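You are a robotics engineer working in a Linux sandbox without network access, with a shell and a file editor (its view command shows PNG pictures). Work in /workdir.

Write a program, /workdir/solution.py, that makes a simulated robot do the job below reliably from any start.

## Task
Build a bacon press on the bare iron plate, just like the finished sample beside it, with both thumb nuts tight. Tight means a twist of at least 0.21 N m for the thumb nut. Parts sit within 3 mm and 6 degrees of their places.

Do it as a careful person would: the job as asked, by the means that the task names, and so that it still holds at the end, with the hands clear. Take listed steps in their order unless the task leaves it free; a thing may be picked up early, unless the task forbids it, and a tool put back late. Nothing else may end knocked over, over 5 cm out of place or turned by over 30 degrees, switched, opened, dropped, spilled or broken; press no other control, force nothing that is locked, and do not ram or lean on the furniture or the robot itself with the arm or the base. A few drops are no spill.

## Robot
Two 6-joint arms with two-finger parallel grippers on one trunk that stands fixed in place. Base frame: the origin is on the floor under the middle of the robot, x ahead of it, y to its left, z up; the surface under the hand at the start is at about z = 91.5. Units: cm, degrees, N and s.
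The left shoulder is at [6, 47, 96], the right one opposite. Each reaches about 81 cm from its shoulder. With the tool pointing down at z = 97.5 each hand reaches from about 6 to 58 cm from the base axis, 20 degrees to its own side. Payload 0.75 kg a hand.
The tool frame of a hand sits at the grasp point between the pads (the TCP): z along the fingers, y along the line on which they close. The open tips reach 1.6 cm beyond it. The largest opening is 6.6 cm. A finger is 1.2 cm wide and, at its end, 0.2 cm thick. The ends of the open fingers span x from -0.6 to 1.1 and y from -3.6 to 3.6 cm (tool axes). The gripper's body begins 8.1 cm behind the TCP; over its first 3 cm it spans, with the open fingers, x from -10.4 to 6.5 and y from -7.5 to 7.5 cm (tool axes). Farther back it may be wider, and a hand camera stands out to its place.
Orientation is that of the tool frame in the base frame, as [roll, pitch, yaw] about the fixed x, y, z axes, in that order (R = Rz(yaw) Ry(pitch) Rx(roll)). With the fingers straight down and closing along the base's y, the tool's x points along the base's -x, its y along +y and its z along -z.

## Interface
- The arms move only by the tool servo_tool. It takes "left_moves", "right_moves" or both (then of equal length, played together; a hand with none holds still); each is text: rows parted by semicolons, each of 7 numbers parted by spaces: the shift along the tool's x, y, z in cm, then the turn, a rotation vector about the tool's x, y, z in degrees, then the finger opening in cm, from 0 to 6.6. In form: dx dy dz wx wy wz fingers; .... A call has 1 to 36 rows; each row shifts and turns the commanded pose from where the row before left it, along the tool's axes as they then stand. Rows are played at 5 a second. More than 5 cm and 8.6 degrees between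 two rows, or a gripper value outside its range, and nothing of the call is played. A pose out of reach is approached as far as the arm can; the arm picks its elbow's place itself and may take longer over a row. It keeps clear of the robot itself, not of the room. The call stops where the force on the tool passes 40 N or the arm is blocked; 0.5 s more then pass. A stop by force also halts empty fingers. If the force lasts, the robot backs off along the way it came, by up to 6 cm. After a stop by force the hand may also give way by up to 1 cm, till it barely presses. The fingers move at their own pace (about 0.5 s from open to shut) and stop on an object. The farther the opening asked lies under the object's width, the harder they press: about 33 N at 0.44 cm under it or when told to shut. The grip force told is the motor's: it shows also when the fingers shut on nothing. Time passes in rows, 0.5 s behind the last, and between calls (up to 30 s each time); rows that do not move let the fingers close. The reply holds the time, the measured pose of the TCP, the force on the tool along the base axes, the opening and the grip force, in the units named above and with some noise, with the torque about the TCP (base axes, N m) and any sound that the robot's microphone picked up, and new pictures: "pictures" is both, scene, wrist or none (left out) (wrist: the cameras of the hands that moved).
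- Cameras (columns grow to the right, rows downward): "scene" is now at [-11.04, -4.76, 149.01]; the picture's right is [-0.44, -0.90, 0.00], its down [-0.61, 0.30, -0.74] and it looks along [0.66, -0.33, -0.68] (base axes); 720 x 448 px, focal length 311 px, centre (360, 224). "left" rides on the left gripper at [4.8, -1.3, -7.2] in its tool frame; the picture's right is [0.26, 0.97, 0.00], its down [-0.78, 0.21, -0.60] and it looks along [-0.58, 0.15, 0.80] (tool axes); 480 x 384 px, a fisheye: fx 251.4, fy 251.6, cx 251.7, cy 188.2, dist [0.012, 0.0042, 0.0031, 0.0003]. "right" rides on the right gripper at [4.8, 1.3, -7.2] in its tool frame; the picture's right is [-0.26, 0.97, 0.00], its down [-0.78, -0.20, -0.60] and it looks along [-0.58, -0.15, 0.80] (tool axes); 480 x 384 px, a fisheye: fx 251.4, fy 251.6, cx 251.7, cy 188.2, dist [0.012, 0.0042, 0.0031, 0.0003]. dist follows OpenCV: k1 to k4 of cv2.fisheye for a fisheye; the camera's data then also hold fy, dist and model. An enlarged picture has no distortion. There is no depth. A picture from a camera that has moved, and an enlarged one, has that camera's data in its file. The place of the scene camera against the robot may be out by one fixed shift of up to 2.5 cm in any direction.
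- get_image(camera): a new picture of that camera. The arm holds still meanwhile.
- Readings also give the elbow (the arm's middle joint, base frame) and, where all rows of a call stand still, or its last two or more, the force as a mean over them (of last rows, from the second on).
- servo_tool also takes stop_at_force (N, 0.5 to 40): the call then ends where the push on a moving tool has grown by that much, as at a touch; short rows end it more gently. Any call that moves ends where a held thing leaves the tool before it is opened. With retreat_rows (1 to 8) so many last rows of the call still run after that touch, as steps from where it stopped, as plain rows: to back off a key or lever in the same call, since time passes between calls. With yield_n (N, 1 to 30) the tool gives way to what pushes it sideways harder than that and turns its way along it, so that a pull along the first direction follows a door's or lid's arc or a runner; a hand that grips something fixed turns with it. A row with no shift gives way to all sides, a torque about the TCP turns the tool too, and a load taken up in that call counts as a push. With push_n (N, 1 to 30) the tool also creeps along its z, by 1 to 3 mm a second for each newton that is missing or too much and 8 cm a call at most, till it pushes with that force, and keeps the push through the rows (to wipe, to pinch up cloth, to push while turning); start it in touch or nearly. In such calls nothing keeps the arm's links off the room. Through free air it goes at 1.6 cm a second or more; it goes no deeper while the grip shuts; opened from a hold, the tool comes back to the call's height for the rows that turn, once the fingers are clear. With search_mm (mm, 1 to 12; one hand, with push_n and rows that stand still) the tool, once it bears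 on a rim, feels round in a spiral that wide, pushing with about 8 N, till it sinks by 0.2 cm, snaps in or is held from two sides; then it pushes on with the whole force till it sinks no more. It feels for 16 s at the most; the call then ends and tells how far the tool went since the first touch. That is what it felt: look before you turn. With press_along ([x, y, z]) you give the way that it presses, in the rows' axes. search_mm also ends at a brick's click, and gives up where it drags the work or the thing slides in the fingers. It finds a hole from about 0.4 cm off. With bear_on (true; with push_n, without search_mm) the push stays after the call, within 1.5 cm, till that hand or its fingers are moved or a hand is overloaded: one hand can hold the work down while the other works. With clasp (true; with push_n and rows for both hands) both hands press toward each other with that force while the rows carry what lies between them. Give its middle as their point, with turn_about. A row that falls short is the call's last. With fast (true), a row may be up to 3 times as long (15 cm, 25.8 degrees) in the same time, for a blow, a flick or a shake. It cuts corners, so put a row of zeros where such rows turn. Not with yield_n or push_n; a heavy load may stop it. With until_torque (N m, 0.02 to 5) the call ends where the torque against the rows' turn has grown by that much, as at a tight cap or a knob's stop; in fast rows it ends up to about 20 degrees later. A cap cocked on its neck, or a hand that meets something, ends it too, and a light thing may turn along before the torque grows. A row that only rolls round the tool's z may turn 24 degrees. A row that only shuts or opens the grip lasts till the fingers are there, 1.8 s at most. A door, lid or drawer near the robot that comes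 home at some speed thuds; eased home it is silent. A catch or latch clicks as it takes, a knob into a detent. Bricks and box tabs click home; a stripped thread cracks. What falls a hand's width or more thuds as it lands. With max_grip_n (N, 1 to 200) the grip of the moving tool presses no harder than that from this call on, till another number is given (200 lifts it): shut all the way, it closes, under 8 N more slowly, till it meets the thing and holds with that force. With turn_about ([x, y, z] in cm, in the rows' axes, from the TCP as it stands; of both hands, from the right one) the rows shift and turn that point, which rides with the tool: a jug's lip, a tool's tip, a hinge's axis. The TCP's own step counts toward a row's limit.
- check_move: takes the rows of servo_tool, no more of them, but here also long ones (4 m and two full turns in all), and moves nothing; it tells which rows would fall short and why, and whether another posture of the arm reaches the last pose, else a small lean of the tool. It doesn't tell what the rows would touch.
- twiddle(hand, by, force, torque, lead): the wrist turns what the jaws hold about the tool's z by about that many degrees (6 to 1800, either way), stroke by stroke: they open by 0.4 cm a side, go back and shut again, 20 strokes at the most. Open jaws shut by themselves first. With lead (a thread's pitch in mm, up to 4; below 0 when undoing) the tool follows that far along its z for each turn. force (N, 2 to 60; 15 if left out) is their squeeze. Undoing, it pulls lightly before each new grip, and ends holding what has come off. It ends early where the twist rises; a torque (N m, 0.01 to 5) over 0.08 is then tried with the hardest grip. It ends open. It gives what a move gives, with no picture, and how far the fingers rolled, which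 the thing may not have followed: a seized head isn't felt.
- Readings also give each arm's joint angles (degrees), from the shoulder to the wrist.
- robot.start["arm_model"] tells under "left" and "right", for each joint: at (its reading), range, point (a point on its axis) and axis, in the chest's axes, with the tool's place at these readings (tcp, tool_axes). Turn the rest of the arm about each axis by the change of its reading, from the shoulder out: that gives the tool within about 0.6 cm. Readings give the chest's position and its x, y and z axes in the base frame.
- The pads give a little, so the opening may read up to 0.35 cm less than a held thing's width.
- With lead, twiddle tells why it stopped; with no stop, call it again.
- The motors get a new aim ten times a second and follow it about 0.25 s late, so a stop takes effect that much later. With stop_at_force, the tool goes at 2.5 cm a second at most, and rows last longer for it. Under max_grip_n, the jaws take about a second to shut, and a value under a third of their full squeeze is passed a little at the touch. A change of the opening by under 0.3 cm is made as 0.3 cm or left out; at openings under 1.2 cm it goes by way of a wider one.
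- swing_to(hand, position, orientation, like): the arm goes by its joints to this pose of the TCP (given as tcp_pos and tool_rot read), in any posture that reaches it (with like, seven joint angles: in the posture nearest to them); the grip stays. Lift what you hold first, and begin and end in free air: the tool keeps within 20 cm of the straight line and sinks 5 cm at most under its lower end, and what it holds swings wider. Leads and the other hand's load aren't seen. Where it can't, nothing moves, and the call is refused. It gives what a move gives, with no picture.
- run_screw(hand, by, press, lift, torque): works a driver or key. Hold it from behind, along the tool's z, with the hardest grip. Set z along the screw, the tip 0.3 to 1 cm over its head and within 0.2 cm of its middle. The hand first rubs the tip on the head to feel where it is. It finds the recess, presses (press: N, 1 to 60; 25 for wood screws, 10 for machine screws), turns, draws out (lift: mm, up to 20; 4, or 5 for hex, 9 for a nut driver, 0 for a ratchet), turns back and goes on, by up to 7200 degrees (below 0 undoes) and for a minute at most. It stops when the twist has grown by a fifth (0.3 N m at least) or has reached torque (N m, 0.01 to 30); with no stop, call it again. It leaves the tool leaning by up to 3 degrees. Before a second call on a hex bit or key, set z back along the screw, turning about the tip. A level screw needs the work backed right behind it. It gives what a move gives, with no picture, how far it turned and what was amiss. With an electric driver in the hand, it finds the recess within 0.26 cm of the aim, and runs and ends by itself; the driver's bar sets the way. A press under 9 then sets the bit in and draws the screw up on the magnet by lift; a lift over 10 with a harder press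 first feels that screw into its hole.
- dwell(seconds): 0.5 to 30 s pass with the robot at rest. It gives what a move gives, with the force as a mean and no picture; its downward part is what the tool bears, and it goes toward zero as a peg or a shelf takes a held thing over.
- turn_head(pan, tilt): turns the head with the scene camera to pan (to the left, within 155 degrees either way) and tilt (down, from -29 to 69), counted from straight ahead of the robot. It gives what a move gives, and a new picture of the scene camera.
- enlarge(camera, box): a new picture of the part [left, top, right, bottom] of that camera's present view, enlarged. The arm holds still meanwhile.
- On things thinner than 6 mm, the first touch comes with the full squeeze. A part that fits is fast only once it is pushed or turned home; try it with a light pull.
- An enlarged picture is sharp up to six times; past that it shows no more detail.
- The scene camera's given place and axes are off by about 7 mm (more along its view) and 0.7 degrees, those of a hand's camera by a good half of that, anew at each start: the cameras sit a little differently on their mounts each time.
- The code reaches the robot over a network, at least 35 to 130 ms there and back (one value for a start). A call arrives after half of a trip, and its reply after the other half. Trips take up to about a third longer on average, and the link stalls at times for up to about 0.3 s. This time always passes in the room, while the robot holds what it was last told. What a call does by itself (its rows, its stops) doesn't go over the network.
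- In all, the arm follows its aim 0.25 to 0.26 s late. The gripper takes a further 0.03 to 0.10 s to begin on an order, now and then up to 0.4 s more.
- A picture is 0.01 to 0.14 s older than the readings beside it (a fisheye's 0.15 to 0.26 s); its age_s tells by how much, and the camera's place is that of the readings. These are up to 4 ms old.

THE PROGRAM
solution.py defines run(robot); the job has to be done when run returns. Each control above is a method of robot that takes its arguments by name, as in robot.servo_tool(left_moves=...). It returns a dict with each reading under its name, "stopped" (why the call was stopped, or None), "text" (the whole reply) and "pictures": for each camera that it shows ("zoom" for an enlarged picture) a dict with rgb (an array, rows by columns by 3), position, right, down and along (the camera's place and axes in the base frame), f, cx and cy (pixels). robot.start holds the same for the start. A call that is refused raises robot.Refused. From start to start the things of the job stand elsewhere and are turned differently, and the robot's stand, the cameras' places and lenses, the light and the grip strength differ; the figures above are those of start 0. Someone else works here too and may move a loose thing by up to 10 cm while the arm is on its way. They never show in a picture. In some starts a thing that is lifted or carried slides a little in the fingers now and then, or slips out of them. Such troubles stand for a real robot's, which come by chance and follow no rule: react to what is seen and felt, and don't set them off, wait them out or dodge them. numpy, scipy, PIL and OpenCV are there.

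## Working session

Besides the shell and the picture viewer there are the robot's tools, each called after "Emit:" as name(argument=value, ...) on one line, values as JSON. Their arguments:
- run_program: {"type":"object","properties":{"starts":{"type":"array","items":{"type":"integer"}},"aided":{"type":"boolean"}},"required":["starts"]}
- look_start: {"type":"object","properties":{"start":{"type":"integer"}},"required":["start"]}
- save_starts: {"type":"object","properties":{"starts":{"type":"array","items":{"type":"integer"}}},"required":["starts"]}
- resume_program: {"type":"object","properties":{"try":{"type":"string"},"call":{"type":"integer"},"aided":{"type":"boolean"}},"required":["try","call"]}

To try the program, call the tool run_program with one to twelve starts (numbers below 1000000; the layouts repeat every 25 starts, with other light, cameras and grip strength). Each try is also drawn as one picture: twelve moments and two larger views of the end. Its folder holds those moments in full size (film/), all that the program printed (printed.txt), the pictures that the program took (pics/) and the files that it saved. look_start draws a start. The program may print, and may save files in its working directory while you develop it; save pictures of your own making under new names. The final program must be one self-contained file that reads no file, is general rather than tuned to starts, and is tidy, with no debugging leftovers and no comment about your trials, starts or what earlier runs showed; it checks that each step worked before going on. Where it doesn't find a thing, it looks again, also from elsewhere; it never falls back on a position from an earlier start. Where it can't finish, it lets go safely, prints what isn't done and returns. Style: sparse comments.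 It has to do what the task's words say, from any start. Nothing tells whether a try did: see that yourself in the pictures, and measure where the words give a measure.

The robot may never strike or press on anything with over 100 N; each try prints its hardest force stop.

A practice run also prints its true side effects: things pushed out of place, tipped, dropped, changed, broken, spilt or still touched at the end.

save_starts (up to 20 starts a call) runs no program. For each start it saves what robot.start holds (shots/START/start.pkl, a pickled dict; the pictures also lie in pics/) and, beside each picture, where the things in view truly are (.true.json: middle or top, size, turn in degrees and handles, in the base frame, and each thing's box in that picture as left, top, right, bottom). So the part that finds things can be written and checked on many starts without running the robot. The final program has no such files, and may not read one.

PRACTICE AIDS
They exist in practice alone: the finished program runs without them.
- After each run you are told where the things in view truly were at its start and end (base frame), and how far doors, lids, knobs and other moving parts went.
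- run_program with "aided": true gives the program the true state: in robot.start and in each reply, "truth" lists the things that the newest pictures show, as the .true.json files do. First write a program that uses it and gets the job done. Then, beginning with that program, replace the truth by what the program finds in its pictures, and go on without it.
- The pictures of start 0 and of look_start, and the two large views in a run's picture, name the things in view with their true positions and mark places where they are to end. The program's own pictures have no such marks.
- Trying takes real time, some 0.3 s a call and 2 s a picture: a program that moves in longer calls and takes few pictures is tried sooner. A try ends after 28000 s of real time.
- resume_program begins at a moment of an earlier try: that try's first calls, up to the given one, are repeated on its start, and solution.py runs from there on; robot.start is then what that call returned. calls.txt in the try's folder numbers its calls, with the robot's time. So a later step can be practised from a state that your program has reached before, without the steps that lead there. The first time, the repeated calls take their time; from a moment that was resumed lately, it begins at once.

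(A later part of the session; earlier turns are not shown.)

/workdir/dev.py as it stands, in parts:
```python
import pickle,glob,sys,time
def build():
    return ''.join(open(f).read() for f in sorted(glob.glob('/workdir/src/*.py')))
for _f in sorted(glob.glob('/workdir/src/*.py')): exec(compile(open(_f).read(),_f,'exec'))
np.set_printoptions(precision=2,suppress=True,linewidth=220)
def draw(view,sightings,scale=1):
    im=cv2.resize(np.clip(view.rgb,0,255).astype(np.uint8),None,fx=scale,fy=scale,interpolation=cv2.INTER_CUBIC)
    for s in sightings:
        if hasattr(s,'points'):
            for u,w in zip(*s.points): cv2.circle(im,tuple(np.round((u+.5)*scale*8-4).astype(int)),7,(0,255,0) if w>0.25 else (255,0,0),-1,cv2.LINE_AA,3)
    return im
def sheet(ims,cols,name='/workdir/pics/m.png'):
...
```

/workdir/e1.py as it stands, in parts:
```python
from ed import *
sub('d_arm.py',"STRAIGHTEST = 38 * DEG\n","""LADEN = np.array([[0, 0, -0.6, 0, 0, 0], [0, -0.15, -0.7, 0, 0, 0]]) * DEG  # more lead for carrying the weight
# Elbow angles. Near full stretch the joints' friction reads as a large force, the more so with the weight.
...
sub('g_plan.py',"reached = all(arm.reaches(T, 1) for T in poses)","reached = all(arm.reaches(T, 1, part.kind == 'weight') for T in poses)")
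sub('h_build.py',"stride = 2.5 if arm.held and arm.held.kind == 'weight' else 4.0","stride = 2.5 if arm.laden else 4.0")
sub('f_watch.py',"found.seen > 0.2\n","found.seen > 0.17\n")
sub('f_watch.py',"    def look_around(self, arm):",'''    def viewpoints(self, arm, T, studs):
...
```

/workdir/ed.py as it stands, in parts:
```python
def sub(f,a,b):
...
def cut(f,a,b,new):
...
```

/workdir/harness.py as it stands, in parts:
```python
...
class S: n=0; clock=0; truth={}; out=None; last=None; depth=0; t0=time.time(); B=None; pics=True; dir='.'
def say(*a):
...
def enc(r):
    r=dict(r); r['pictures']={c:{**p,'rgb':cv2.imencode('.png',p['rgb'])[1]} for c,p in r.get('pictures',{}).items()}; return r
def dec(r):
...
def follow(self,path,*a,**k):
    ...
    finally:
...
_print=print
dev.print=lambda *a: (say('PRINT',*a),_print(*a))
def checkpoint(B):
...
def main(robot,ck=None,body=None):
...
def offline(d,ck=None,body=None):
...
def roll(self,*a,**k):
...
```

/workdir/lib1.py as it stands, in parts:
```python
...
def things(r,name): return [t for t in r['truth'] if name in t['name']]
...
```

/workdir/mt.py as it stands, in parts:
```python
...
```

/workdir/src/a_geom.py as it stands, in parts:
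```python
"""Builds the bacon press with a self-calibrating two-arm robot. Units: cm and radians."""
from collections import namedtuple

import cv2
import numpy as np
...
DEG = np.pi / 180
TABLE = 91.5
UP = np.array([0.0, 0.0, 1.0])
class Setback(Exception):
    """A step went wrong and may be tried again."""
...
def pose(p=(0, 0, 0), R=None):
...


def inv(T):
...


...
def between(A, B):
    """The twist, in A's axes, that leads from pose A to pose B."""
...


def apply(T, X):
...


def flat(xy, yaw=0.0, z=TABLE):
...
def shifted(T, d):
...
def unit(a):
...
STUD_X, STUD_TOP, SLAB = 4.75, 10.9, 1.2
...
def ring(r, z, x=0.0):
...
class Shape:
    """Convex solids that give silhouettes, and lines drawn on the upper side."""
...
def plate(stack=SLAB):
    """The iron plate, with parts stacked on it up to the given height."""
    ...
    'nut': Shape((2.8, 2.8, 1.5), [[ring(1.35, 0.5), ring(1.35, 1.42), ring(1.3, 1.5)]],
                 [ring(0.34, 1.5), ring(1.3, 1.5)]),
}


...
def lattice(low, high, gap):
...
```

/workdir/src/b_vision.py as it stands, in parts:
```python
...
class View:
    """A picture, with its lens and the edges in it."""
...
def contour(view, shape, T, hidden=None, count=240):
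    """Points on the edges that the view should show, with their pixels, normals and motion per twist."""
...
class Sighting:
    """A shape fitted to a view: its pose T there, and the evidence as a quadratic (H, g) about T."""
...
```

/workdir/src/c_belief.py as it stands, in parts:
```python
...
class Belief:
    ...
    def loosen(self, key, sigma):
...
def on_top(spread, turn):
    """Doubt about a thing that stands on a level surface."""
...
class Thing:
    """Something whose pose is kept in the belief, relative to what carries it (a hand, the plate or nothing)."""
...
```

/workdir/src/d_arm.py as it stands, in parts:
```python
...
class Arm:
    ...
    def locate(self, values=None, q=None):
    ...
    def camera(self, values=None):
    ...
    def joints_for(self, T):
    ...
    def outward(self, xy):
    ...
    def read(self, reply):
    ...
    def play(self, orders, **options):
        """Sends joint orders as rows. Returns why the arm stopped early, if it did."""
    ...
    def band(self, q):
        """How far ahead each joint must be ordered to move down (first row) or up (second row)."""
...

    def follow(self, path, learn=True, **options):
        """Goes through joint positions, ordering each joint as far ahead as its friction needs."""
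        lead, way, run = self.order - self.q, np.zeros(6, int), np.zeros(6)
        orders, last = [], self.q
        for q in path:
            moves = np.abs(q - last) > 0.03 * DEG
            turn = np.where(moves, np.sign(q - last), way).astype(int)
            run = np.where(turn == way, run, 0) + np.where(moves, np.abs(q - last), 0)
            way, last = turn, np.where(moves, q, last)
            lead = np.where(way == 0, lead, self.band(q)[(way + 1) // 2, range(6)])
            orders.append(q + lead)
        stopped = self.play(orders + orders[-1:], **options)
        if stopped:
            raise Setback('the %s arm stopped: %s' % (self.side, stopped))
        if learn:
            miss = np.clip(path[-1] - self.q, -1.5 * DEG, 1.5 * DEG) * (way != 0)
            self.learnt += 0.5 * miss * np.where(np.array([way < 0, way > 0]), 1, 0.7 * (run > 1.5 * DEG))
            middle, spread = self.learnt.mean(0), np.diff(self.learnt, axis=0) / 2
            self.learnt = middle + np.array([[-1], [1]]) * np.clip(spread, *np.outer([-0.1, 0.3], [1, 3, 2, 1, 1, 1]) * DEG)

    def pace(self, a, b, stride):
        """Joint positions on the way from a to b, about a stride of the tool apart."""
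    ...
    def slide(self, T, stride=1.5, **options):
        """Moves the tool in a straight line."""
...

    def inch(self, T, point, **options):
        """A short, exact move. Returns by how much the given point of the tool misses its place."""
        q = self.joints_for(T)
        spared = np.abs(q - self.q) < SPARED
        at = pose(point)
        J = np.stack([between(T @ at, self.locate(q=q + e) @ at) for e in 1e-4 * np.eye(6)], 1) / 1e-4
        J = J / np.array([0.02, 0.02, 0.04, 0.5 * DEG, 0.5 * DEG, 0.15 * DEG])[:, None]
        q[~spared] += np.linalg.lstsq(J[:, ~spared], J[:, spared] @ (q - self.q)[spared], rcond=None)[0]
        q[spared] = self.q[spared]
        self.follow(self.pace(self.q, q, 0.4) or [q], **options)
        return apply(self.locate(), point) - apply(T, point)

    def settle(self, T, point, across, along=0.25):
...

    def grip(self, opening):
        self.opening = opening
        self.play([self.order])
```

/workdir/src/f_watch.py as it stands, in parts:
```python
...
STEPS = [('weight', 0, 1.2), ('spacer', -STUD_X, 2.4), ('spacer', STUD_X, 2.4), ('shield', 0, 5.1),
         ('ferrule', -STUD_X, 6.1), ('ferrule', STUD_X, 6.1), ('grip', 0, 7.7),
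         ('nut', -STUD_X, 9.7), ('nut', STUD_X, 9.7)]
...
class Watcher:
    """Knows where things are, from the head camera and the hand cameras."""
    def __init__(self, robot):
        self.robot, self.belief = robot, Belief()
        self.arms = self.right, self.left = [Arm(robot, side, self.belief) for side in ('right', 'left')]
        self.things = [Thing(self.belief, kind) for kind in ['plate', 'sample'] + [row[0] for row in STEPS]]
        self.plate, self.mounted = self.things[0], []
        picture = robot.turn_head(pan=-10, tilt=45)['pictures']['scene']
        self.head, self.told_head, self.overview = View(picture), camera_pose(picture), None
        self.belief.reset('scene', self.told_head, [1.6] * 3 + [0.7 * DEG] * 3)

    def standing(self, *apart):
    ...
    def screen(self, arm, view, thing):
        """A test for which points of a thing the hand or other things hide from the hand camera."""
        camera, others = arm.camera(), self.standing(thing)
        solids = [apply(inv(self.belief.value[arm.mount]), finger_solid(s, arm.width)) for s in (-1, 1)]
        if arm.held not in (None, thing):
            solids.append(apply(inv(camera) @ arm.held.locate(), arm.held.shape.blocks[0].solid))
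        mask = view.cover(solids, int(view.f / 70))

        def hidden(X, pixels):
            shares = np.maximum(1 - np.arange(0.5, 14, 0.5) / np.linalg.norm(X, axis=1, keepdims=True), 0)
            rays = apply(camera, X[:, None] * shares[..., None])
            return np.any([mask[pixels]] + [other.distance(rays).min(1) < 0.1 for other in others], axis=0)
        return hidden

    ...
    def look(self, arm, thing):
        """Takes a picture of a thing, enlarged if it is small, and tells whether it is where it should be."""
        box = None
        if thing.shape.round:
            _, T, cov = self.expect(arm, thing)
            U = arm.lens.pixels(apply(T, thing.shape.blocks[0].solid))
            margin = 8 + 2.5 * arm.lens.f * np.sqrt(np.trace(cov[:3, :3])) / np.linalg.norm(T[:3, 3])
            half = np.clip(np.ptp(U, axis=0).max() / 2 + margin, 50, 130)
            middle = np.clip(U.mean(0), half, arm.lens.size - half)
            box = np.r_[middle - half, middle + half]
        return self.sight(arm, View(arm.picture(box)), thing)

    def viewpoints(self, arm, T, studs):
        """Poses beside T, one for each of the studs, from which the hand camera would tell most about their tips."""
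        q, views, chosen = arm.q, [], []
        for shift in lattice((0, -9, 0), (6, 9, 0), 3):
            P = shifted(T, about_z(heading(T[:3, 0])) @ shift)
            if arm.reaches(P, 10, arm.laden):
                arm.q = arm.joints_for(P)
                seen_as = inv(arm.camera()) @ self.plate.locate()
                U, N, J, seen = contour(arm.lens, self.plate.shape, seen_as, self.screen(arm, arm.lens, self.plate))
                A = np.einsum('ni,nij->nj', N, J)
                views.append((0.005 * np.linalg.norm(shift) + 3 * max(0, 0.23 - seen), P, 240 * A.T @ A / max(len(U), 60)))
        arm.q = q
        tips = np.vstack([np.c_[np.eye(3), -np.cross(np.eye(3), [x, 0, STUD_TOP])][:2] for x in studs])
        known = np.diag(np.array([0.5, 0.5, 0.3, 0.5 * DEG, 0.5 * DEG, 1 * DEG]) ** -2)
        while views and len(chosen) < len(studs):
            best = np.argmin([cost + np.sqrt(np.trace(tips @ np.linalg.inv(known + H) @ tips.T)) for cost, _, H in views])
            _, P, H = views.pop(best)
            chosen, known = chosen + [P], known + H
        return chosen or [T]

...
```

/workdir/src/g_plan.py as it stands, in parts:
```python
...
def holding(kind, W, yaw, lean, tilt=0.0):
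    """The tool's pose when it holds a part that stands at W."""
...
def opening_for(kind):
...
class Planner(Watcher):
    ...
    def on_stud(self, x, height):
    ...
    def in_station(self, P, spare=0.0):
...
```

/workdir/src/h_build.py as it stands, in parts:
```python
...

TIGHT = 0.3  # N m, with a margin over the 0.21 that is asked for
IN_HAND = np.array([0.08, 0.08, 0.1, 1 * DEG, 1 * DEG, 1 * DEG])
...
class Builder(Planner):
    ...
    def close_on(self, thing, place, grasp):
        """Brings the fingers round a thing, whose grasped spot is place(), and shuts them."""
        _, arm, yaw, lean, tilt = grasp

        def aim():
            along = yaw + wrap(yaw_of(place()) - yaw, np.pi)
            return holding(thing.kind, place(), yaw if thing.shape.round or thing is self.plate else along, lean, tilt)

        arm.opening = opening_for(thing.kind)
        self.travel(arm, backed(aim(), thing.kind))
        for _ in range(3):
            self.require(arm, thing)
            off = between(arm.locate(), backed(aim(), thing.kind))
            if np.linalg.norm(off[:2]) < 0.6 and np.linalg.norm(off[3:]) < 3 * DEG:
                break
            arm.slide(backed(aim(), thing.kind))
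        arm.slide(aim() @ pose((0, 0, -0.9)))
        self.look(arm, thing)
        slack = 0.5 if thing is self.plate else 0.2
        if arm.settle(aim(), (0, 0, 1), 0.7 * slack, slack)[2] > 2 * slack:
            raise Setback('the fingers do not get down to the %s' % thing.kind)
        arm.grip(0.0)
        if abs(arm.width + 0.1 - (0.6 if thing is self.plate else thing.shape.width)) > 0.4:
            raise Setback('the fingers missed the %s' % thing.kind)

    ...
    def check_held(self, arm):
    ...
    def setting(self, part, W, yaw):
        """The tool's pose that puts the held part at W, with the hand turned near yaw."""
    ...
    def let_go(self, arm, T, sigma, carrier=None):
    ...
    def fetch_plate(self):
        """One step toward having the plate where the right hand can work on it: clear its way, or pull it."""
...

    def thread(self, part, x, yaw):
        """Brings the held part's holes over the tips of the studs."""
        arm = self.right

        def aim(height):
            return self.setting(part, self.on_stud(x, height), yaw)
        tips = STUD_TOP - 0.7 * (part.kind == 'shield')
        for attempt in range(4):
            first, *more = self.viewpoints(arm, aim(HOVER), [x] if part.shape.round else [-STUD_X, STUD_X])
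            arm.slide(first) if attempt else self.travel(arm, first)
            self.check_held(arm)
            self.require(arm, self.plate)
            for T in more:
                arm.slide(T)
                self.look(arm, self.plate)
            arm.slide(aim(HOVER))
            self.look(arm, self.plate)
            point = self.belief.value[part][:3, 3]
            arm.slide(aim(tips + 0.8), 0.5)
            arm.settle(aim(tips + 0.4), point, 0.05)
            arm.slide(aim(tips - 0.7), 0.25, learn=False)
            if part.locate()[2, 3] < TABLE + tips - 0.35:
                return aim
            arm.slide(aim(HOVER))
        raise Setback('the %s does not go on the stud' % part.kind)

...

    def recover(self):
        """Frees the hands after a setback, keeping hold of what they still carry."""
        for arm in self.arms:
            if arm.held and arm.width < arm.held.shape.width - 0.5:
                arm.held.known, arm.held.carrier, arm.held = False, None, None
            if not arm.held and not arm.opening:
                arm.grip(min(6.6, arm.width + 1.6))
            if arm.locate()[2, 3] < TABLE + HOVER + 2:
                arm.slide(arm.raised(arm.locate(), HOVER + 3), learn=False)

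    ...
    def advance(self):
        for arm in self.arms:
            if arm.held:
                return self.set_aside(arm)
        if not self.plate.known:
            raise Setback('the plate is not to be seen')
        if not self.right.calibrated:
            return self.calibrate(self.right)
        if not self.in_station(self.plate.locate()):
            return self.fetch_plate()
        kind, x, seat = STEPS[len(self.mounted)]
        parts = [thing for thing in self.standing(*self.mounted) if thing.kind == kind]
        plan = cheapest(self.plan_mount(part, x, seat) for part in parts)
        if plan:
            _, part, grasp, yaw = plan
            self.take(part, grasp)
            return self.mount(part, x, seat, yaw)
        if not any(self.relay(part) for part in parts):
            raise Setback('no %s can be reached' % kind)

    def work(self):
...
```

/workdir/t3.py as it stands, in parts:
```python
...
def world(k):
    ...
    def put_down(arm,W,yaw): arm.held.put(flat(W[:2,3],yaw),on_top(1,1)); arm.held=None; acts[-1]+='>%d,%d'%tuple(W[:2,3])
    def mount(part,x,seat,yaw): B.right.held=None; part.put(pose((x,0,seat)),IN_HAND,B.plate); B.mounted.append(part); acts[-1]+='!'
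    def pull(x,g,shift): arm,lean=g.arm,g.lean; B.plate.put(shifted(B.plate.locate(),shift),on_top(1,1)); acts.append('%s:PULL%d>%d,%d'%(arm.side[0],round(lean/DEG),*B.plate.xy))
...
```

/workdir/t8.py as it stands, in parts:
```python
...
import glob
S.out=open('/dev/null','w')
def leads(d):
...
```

View /workdir/pics/m.png

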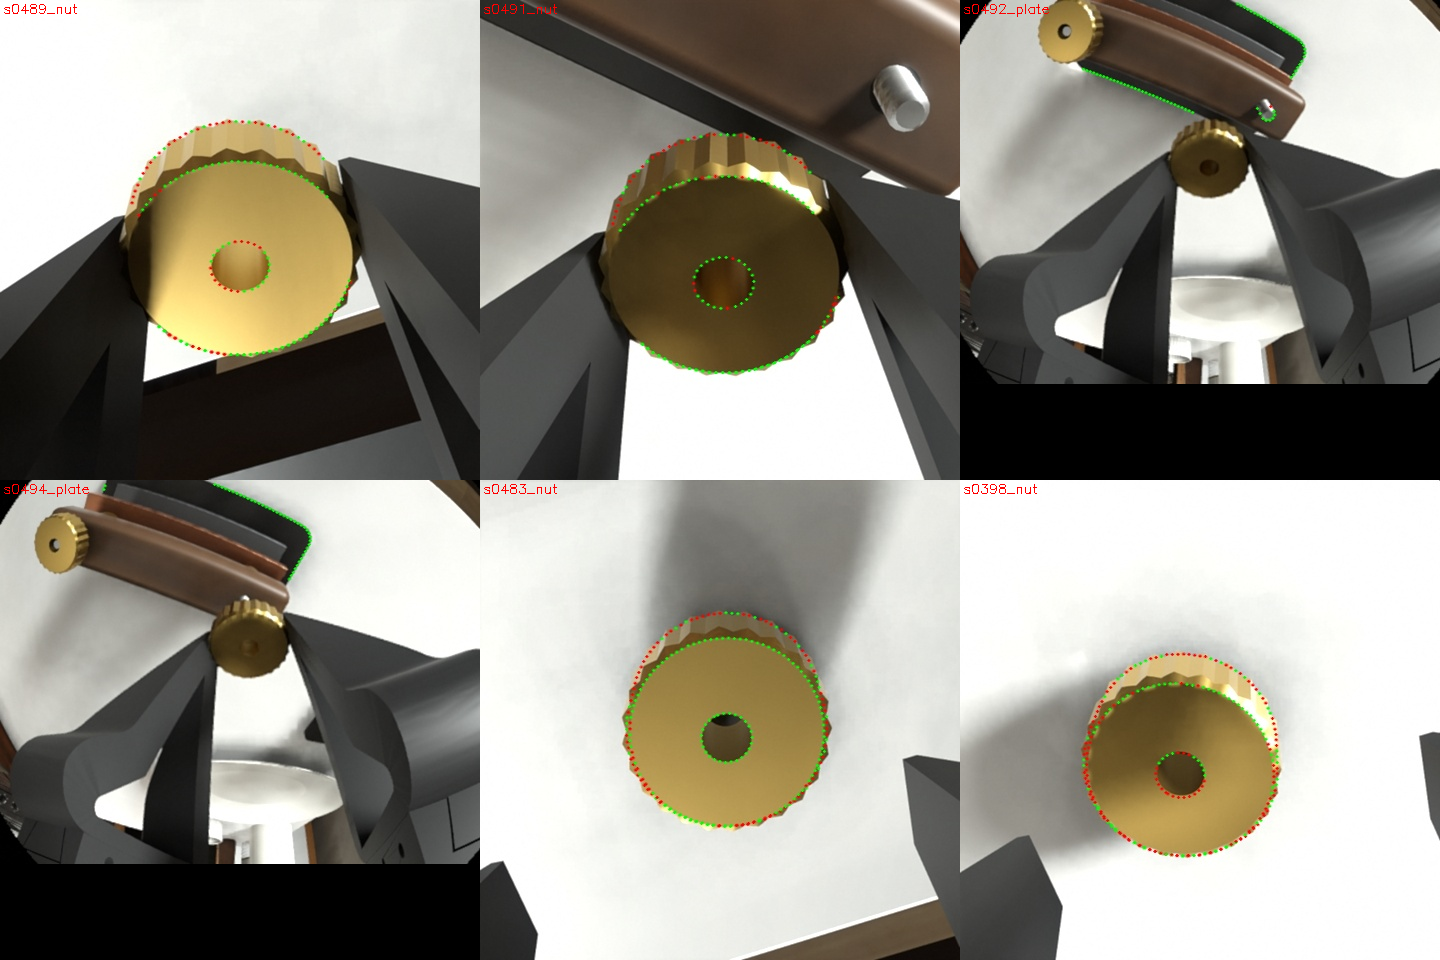

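```bash
cd /workdir && cat > t9.py <<'E'
from harness import *
import harness
SHAPES['tip']=Shape((0.6,0.6,1.0),[[ring(0.3,0),ring(0.3,0.85),ring(0.21,1.0)]],[ring(0.21,1.0)])
d='runs/015_start0'
look0=Watcher.look; views={}
def look(self,arm,thing):
    r=look0(self,arm,thing)
    if S.n in (411,492,504,513):
        B=copy.deepcopy(self.belief)
        L=self.robot.L; view=View(dec(L[S.n-1][3])['pictures']['zoom'])
        x=-STUD_X if S.n==411 else STUD_X
        T=inv(arm.camera())@self.on_stud(x,STUD_TOP-1)
        s=Sighting(view,SHAPES['tip'],T,np.diag(np.array([.15,.15,.01,.003,.003,0])**2))
        print(S.n,'tip score %.2f seen %.2f'%(s.score,s.seen),(arm.camera()@s.T-arm.camera()@T)[:3,3])
        cv2.imwrite('pics/tip%d.png'%S.n,draw(view,[s])[...,::-1])
    return r
Watcher.look=look
def body(B):
    S.out=open('/dev/null','w'); S.pics=False; B.work()
for ck in (392,477):
    try: offline(d,ck,body)
    except BaseException as e: print(repr(e))
E
ls runs/015_start0/ck*; python t9.py; python mt.py pics/m.png 2 1 pics/tip*.png
```

```text
runs/015_start0/ck0364.pk
runs/015_start0/ck0392.pk
runs/015_start0/ck0477.pk
TypeError('Replay.__getattr__.<locals>.f() takes 0 positional arguments but 1 was given')
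TypeError('Replay.__getattr__.<locals>.f() takes 0 positional arguments but 1 was given')[ WARN:0@0.008] global loadsave.cpp:275 findDecoder imread_('pics/tip*.png'): can't open/read file: check file path/integrity
Traceback (most recent call last):
  File "/workdir/mt.py", line 5, in <module>
    im=cv2.imread(f); im=cv2.resize(im,None,fx=sc,fy=sc,interpolation=cv2.INTER_AREA if sc<1 else cv2.INTER_CUBIC)
                         ~~~~~~~~~~^^^^^^^^^^^^^^^^^^^^^^^^^^^^^^^^^^^^^^^^^^^^^^^^^^^^^^^^^^^^^^^^^^^^^^^^^^^^^^^
cv2.error: OpenCV(4.12.0) /io/opencv/modules/imgproc/src/resize.cpp:4208: error: (-215:Assertion failed) !ssize.empty() in function 'resize'
```

View /workdir/pics/m.png

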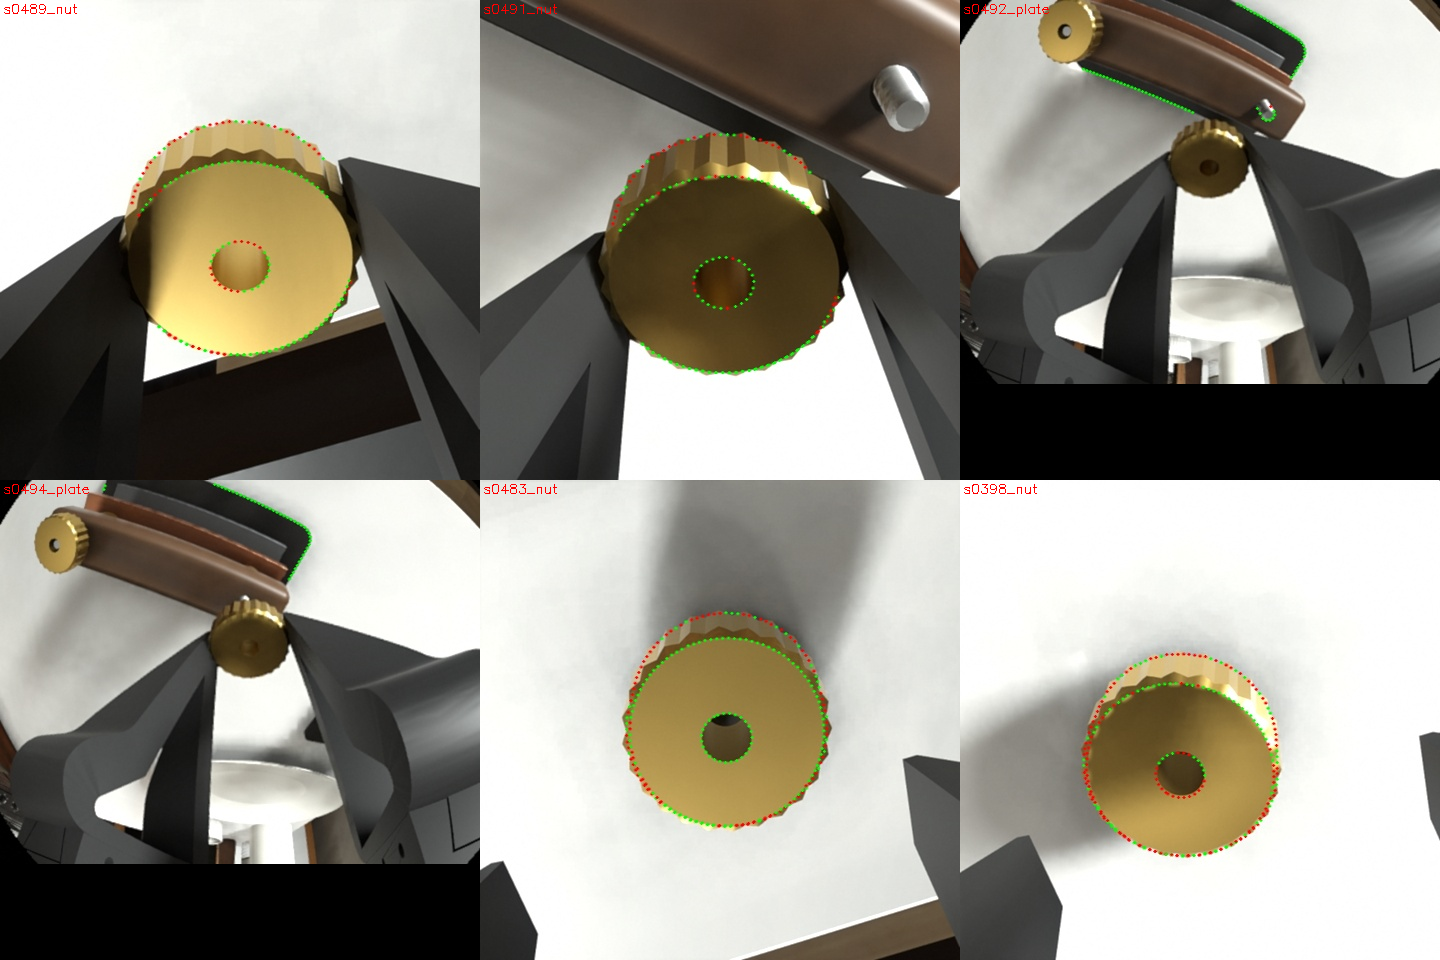

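```bash
cd /workdir && sed -i '/deepcopy/d' t9.py && python t9.py; python mt.py pics/m.png 2 1 pics/tip*.png
```

```text
411 tip score 0.58 seen 0.87 [0.   0.03 0.  ]
Hopeless('todo')
492 tip score 0.55 seen 1.00 [-0.03 -0.05  0.  ]
504 tip score 0.49 seen 0.81 [ 0.03 -0.01  0.  ]
513 tip score 0.54 seen 1.00 [ 0.01 -0.03  0.  ]
Hopeless('todo')
```

View /workdir/pics/m.png

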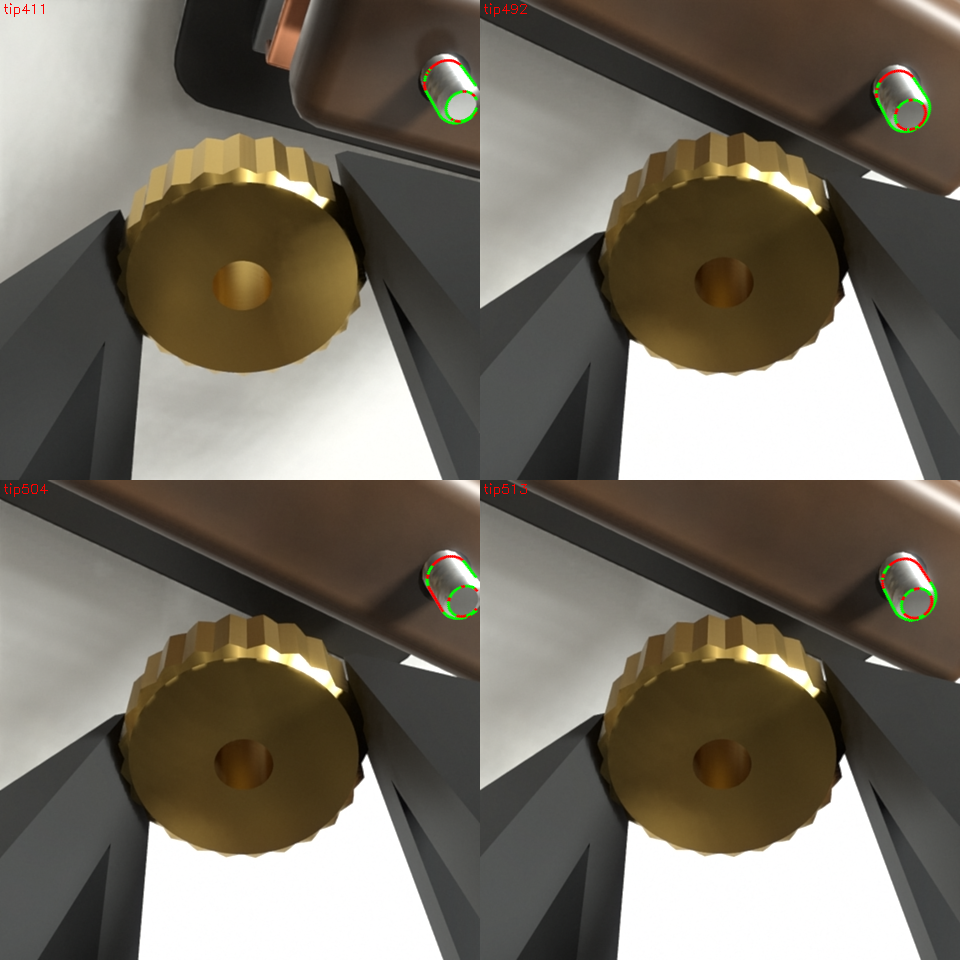

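```bash
cd /workdir && cat > e2.py <<'E'
from ed import *
sub('a_geom.py',"""                 [ring(0.34, 1.5), ring(1.3, 1.5)]),
""","""                 [ring(0.34, 1.5), ring(1.3, 1.5)]),
    'tip': Shape((0.6, 0.6, 1.0), [[ring(0.3, 0), ring(0.3, 0.85), ring(0.2, 1.0)]], [ring(0.2, 1.0)]),
""")
sub('f_watch.py',"""        self.plate, self.mounted = self.things[0], []
""","""        self.plate, self.mounted = self.things[0], []
        self.tips = {x: Thing(self.belief, 'tip') for x in (-STUD_X, STUD_X)}
        for x, tip in self.tips.items():
            tip.put(pose((x, 0, STUD_TOP - tip.shape.height)), np.zeros(6), self.plate)
""")
sub('f_watch.py',"camera, others = arm.camera(), self.standing(thing)","camera, others = arm.camera(), self.standing(thing, thing.carrier)")
sub('f_watch.py',"half = np.clip(np.ptp(U, axis=0).max() / 2 + margin, 50, 130)","half = np.clip(np.ptp(U, axis=0).max() / 2 + margin, 90 if thing.kind == 'nut' else 50, 130)")
sub('f_watch.py',"lattice((0, -9, 0), (6, 9, 0), 3)","lattice((-3, -9, 0), (6, 9, 0), 3)")
sub('f_watch.py',"    def viewpoints(self",'''    def in_sight(self, arm, thing):
        T = inv(arm.camera()) @ thing.locate()
        return contour(arm.lens, thing.shape, T, self.screen(arm, arm.lens, thing))[3] > 0.6

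    def viewpoints(self''')
sub('d_arm.py',"""    def follow(self, path, learn=True, **options):
        \"\"\"Goes through joint positions, ordering each joint as far ahead as its friction needs.\"\"\"
""","""    def follow(self, path, learn=True, press=False):
        \"\"\"Goes through joint positions, ordering each joint as far ahead as its friction needs.\"\"\"
""")
sub('d_arm.py',"""            orders.append(q + lead)
        stopped = self.play(orders + orders[-1:], **options)
        if stopped:
            raise Setback('the %s arm stopped: %s' % (self.side, stopped))
""","""            if press:
                lead[1] = max(lead[1], self.band(q)[:, 1].mean())
            orders.append(q + lead)
        stopped = self.play(orders + orders[-1:])
        if stopped:
            raise Setback('the %s arm stopped (%s)' % (self.side, stopped))
""")
sub('d_arm.py',"def inch(self, T, point, **options):","def inch(self, T, point):")
sub('d_arm.py',"self.follow(self.pace(self.q, q, 0.4) or [q], **options)","self.follow(self.pace(self.q, q, 0.4) or [q])")
sub('d_arm.py',"""    def grip(self, opening):
        self.opening = opening
        self.play([self.order])""","""    def relax(self):
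        \"\"\"Takes the strain off the joints, so that the arm stays put when it lets go.\"\"\"
        order = self.q + self.band(self.q).mean(0)
        self.play([order, order])

    def grip(self, opening):
        self.opening = opening
        self.play([self.order])""")
cut('h_build.py',"    def thread(self","    def recover(",'''    def thread(self, part, x, aim):
        """Brings the held part's holes over the tips of the studs."""
        arm, studs = self.right, [x] if part.shape.round else [-STUD_X, STUD_X]
        tips = STUD_TOP - 0.7 * (part.kind == 'shield')
        for attempt in range(6):
            for i, T in enumerate(self.viewpoints(arm, aim(HOVER), studs)):
                (arm.slide if attempt or i else partial(self.travel, arm))(T)
                if not i:
                    self.check_held(arm)
                (self.look if i else self.require)(arm, self.plate)
                for tip in (self.tips[stud] for stud in studs):
                    if self.in_sight(arm, tip):
                        self.look(arm, tip)
            arm.slide(aim(HOVER))
            self.look(arm, self.plate)
            nudge = np.r_[unit(attempt * np.pi / 2), 0] * 0.12 * (attempt > 1)
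            arm.slide(shifted(aim(tips + 0.8), nudge), 0.5)
            arm.settle(shifted(aim(tips + 0.4), nudge), self.belief.value[part][:3, 3], 0.05)
            arm.slide(shifted(aim(tips - 0.3), nudge), 0.25, learn=False)
            arm.slide(shifted(aim(tips - 0.95), nudge), 0.25, learn=False, press=True)
            self.check_held(arm)
            if apply(part.locate(), [[stud - x, 0, 0] for stud in studs])[:, 2].max() < TABLE + tips - 0.4:
                return
            arm.slide(aim(HOVER))
        raise Setback('the %s does not go on the stud' % part.kind)

    def mount(self, part, x, seat, yaw):
        arm = self.right

        def aim(height):
            return self.setting(part, self.on_stud(x, height), yaw)
        self.thread(part, x, aim)
        if part.kind == 'nut':
            arm.held = None
            part.put(pose((x, 0, seat)), IN_HAND * [1, 1, 3, 1, 1, 1], self.plate)
            self.mounted.append(part)
            return self.run_down(part)
        arm.slide(aim(seat + 0.1), 0.6, learn=False)
        if part.locate()[2, 3] > TABLE + seat + 0.6:
            arm.slide(aim(seat), 0.4, learn=False, press=True)
        self.let_go(arm, pose((x, 0, seat)), IN_HAND, self.plate)
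        self.mounted.append(part)
        self.inspect(part)

    def inspect(self, part):
        """Draws the open hand back from a mounted part and sees that it lies on its seat."""
        arm, seat = self.right, STEPS[self.mounted.index(part)][2]
        arm.slide(shifted(arm.locate(), 3 * UP))
        self.belief.loosen(part, [0, 0, 0.2, 0, 0, 0])
        seen = self.look(arm, part)
        arm.slide(shifted(arm.locate(), UP * max(0.5, TABLE + HOVER + 1.6 - arm.locate()[2, 3])))
        print('seated', part.kind, seen, round(self.belief.value[part][2, 3] - seat, 2))

    def run_down(self, nut):
        """Turns the nut that the fingers hold, stroke by stroke, until its twist is felt."""
        arm, (start, end) = self.right, self.right.limits[5]
        for _ in range(13):
            if arm.roll(end, 16 * DEG, until_torque=0.12):
                arm.roll(arm.order[5] + 3 * DEG, 3 * DEG)
                while 0.1 < arm.twist < TIGHT and arm.q[5] < end:
                    arm.roll(arm.order[5] + (3 if arm.twist > 0.3 else 6) * DEG, 3 * DEG)
            twist = arm.twist
            arm.relax()
            arm.grip(opening_for('nut'))
            if twist >= TIGHT:
                self.belief.loosen(self.plate, on_top(0.2, 1.5))
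                self.inspect(nut)
                return self.tight.append(nut)
            arm.roll(start, 23 * DEG)
            self.shut(arm, nut)
        raise Setback('the nut does not get tight')

''')
sub('h_build.py',"""        arm.grip(0.0)
        if abs(arm.width + 0.1 - (0.6""","""        self.shut(arm, thing)

    def shut(self, arm, thing):
        arm.grip(0.0)
        if abs(arm.width + 0.1 - (0.6""")
sub('h_build.py',"TIGHT = 0.3  # N m, with a margin over the 0.21 that is asked for","TIGHT = 0.38  # N m as read, the wrist's own friction included")
sub('h_build.py',"""        if not self.in_station(self.plate.locate()):
            return self.fetch_plate()
""","""        for nut, (kind, x, seat) in zip(self.mounted, STEPS):
            if kind == 'nut' and nut not in self.tight:
                self.belief.loosen(nut, [0, 0, 0.3, 0, 0, 0])
                self.close_on(nut, nut.locate, Grasp(0, self.right, self.right.outward(nut.xy), 0.0, 0.0))
                return self.run_down(nut)
        if not self.in_station(self.plate.locate()):
            return self.fetch_plate()
""")
sub('a_geom.py',"from collections import namedtuple\n","from collections import namedtuple\nfrom functools import partial\n")
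E
python e2.py && cat > solution.py <<'E'
import sys; sys.path.insert(0,'/workdir')
from harness import *
def run(robot): main(robot)
E
python - <<'E'
import re
s=open('/workdir/harness.py').read()
s=s.replace("dev.print=lambda *a: (say('PRINT',*a),_print(*a))","dev.print=lambda *a: (say('PRINT',*a),a[0]=='seated' or _print(str(a[0])[:110]))")
open('/workdir/harness.py','w').write(s)
E
python t3.py 0 3; python - <<'E'
import sys; sys.path.insert(0,'/workdir')
from t3 import *
B=world(0); S.out=sys.stdout
B.plate.put(flat((43,-25),1.5),on_top(.3,1)); arm=B.right
for kind,n in (('weight',0),('spacer',1),('nut',7)):
    part=[t for t in B.things if t.kind==kind][0]; x=STEPS[n][1]; yaw=1.5
    T=holding(kind,flat((0,0),yaw),yaw,0); part.put(inv(T)@flat((0,0),yaw),IN_HAND,arm); arm.held=part; arm.width=part.shape.width
    A=B.setting(part,B.on_stud(x,HOVER),yaw); t=time.time()
    V=B.viewpoints(arm,A,[x] if part.shape.round else [-STUD_X,STUD_X]); print(kind,[between(A,P)[:3] for P in V],time.time()-t)
    for P in V: arm.q=arm.joints_for(P); print([B.in_sight(arm,t) for t in B.tips.values()])
E
df -h /workdir | tail -1; du -sh runs
```

```text
weight [array([ 0., -6.,  0.]), array([ 3., -6.,  0.])] 0.11152982711791992
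[np.False_, np.False_]
[np.True_, np.False_]
spacer [array([-3.,  0.,  0.])] 0.1196296215057373
[np.True_, np.True_]
nut [array([-3.,  0.,  0.])] 0.11131048202514648
[np.True_, np.True_]
/dev/vda        252G  2.6G   79G   4% /
1.1G	runsTraceback (most recent call last):
  File "/workdir/harness.py", line 92, in follow
    try: return _follow(self,path,*a,**k)
                ~~~~~~~^^^^^^^^^^^^^^^^^^
  File "/workdir/src/d_arm.py", line 153, in follow
    stopped = self.play(orders + orders[-1:])
  File "/workdir/src/d_arm.py", line 125, in play
    reply = self.robot.servo_tool(**{self.side + '_moves': text}, **options)
            ^^^^^^^^^^^^^^^^^^^^^
AttributeError: 'Fake' object has no attribute 'servo_tool'

During handling of the above exception, another exception occurred:

Traceback (most recent call last):
  File "/workdir/t3.py", line 29, in <module>
    while len(B.mounted)<9 and len(acts)<25: B.advance()
                                             ~~~~~~~~~^^
  File "/workdir/src/h_build.py", line 256, in advance
    self.close_on(nut, nut.locate, Grasp(0, self.right, self.right.outward(nut.xy), 0.0, 0.0))
    ~~~~~~~~~~~~~^^^^^^^^^^^^^^^^^^^^^^^^^^^^^^^^^^^^^^^^^^^^^^^^^^^^^^^^^^^^^^^^^^^^^^^^^^^^^
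  File "/workdir/src/h_build.py", line 62, in close_on
    self.travel(arm, backed(aim(), thing.kind))
    ~~~~~~~~~~~^^^^^^^^^^^^^^^^^^^^^^^^^^^^^^^^
  File "/workdir/src/h_build.py", line 19, in travel
    arm.follow(path[1:-1] + [path[-1] + (path[-2:][0] - path[-1]) * share for share in (0.4, 0.12, 0)])
    ~~~~~~~~~~^^^^^^^^^^^^^^^^^^^^^^^^^^^^^^^^^^^^^^^^^^^^^^^^^^^^^^^^^^^^^^^^^^^^^^^^^^^^^^^^^^^^^^^^^
  File "/workdir/harness.py", line 94, in follow
    T=self.locate(); say('go',self.side[0],len(path),T[:3,3],'miss',(T-self.locate(q=path[-1]))[:3,3],((self.q-path[-1])/DEG).round(1),'F',np.array(S.last.get(self.side+'_force',0)).round(0),'w',self.width)
                                                                                                                                                    ^^^^^^^^^^
AttributeError: 'NoneType' object has no attribute 'get'
```

```bash
cd /workdir && sed -i "s/B.mounted.append(part); acts\[-1\]+='!'/B.mounted.append(part); B.tight+=[part]*(part.kind=='nut'); acts[-1]+='!'/" t3.py && python t3.py 0
```

```text
0 13 4s r:sp0>44,-44 r:gr0>48,-52 r:PULL0>43,-25 r:we45>44,-62 r:we0! r:sp0! r:sp0! r:sh15! r:fe0! r:fe15! r:gr0! r:nu0! r:nu0!
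```

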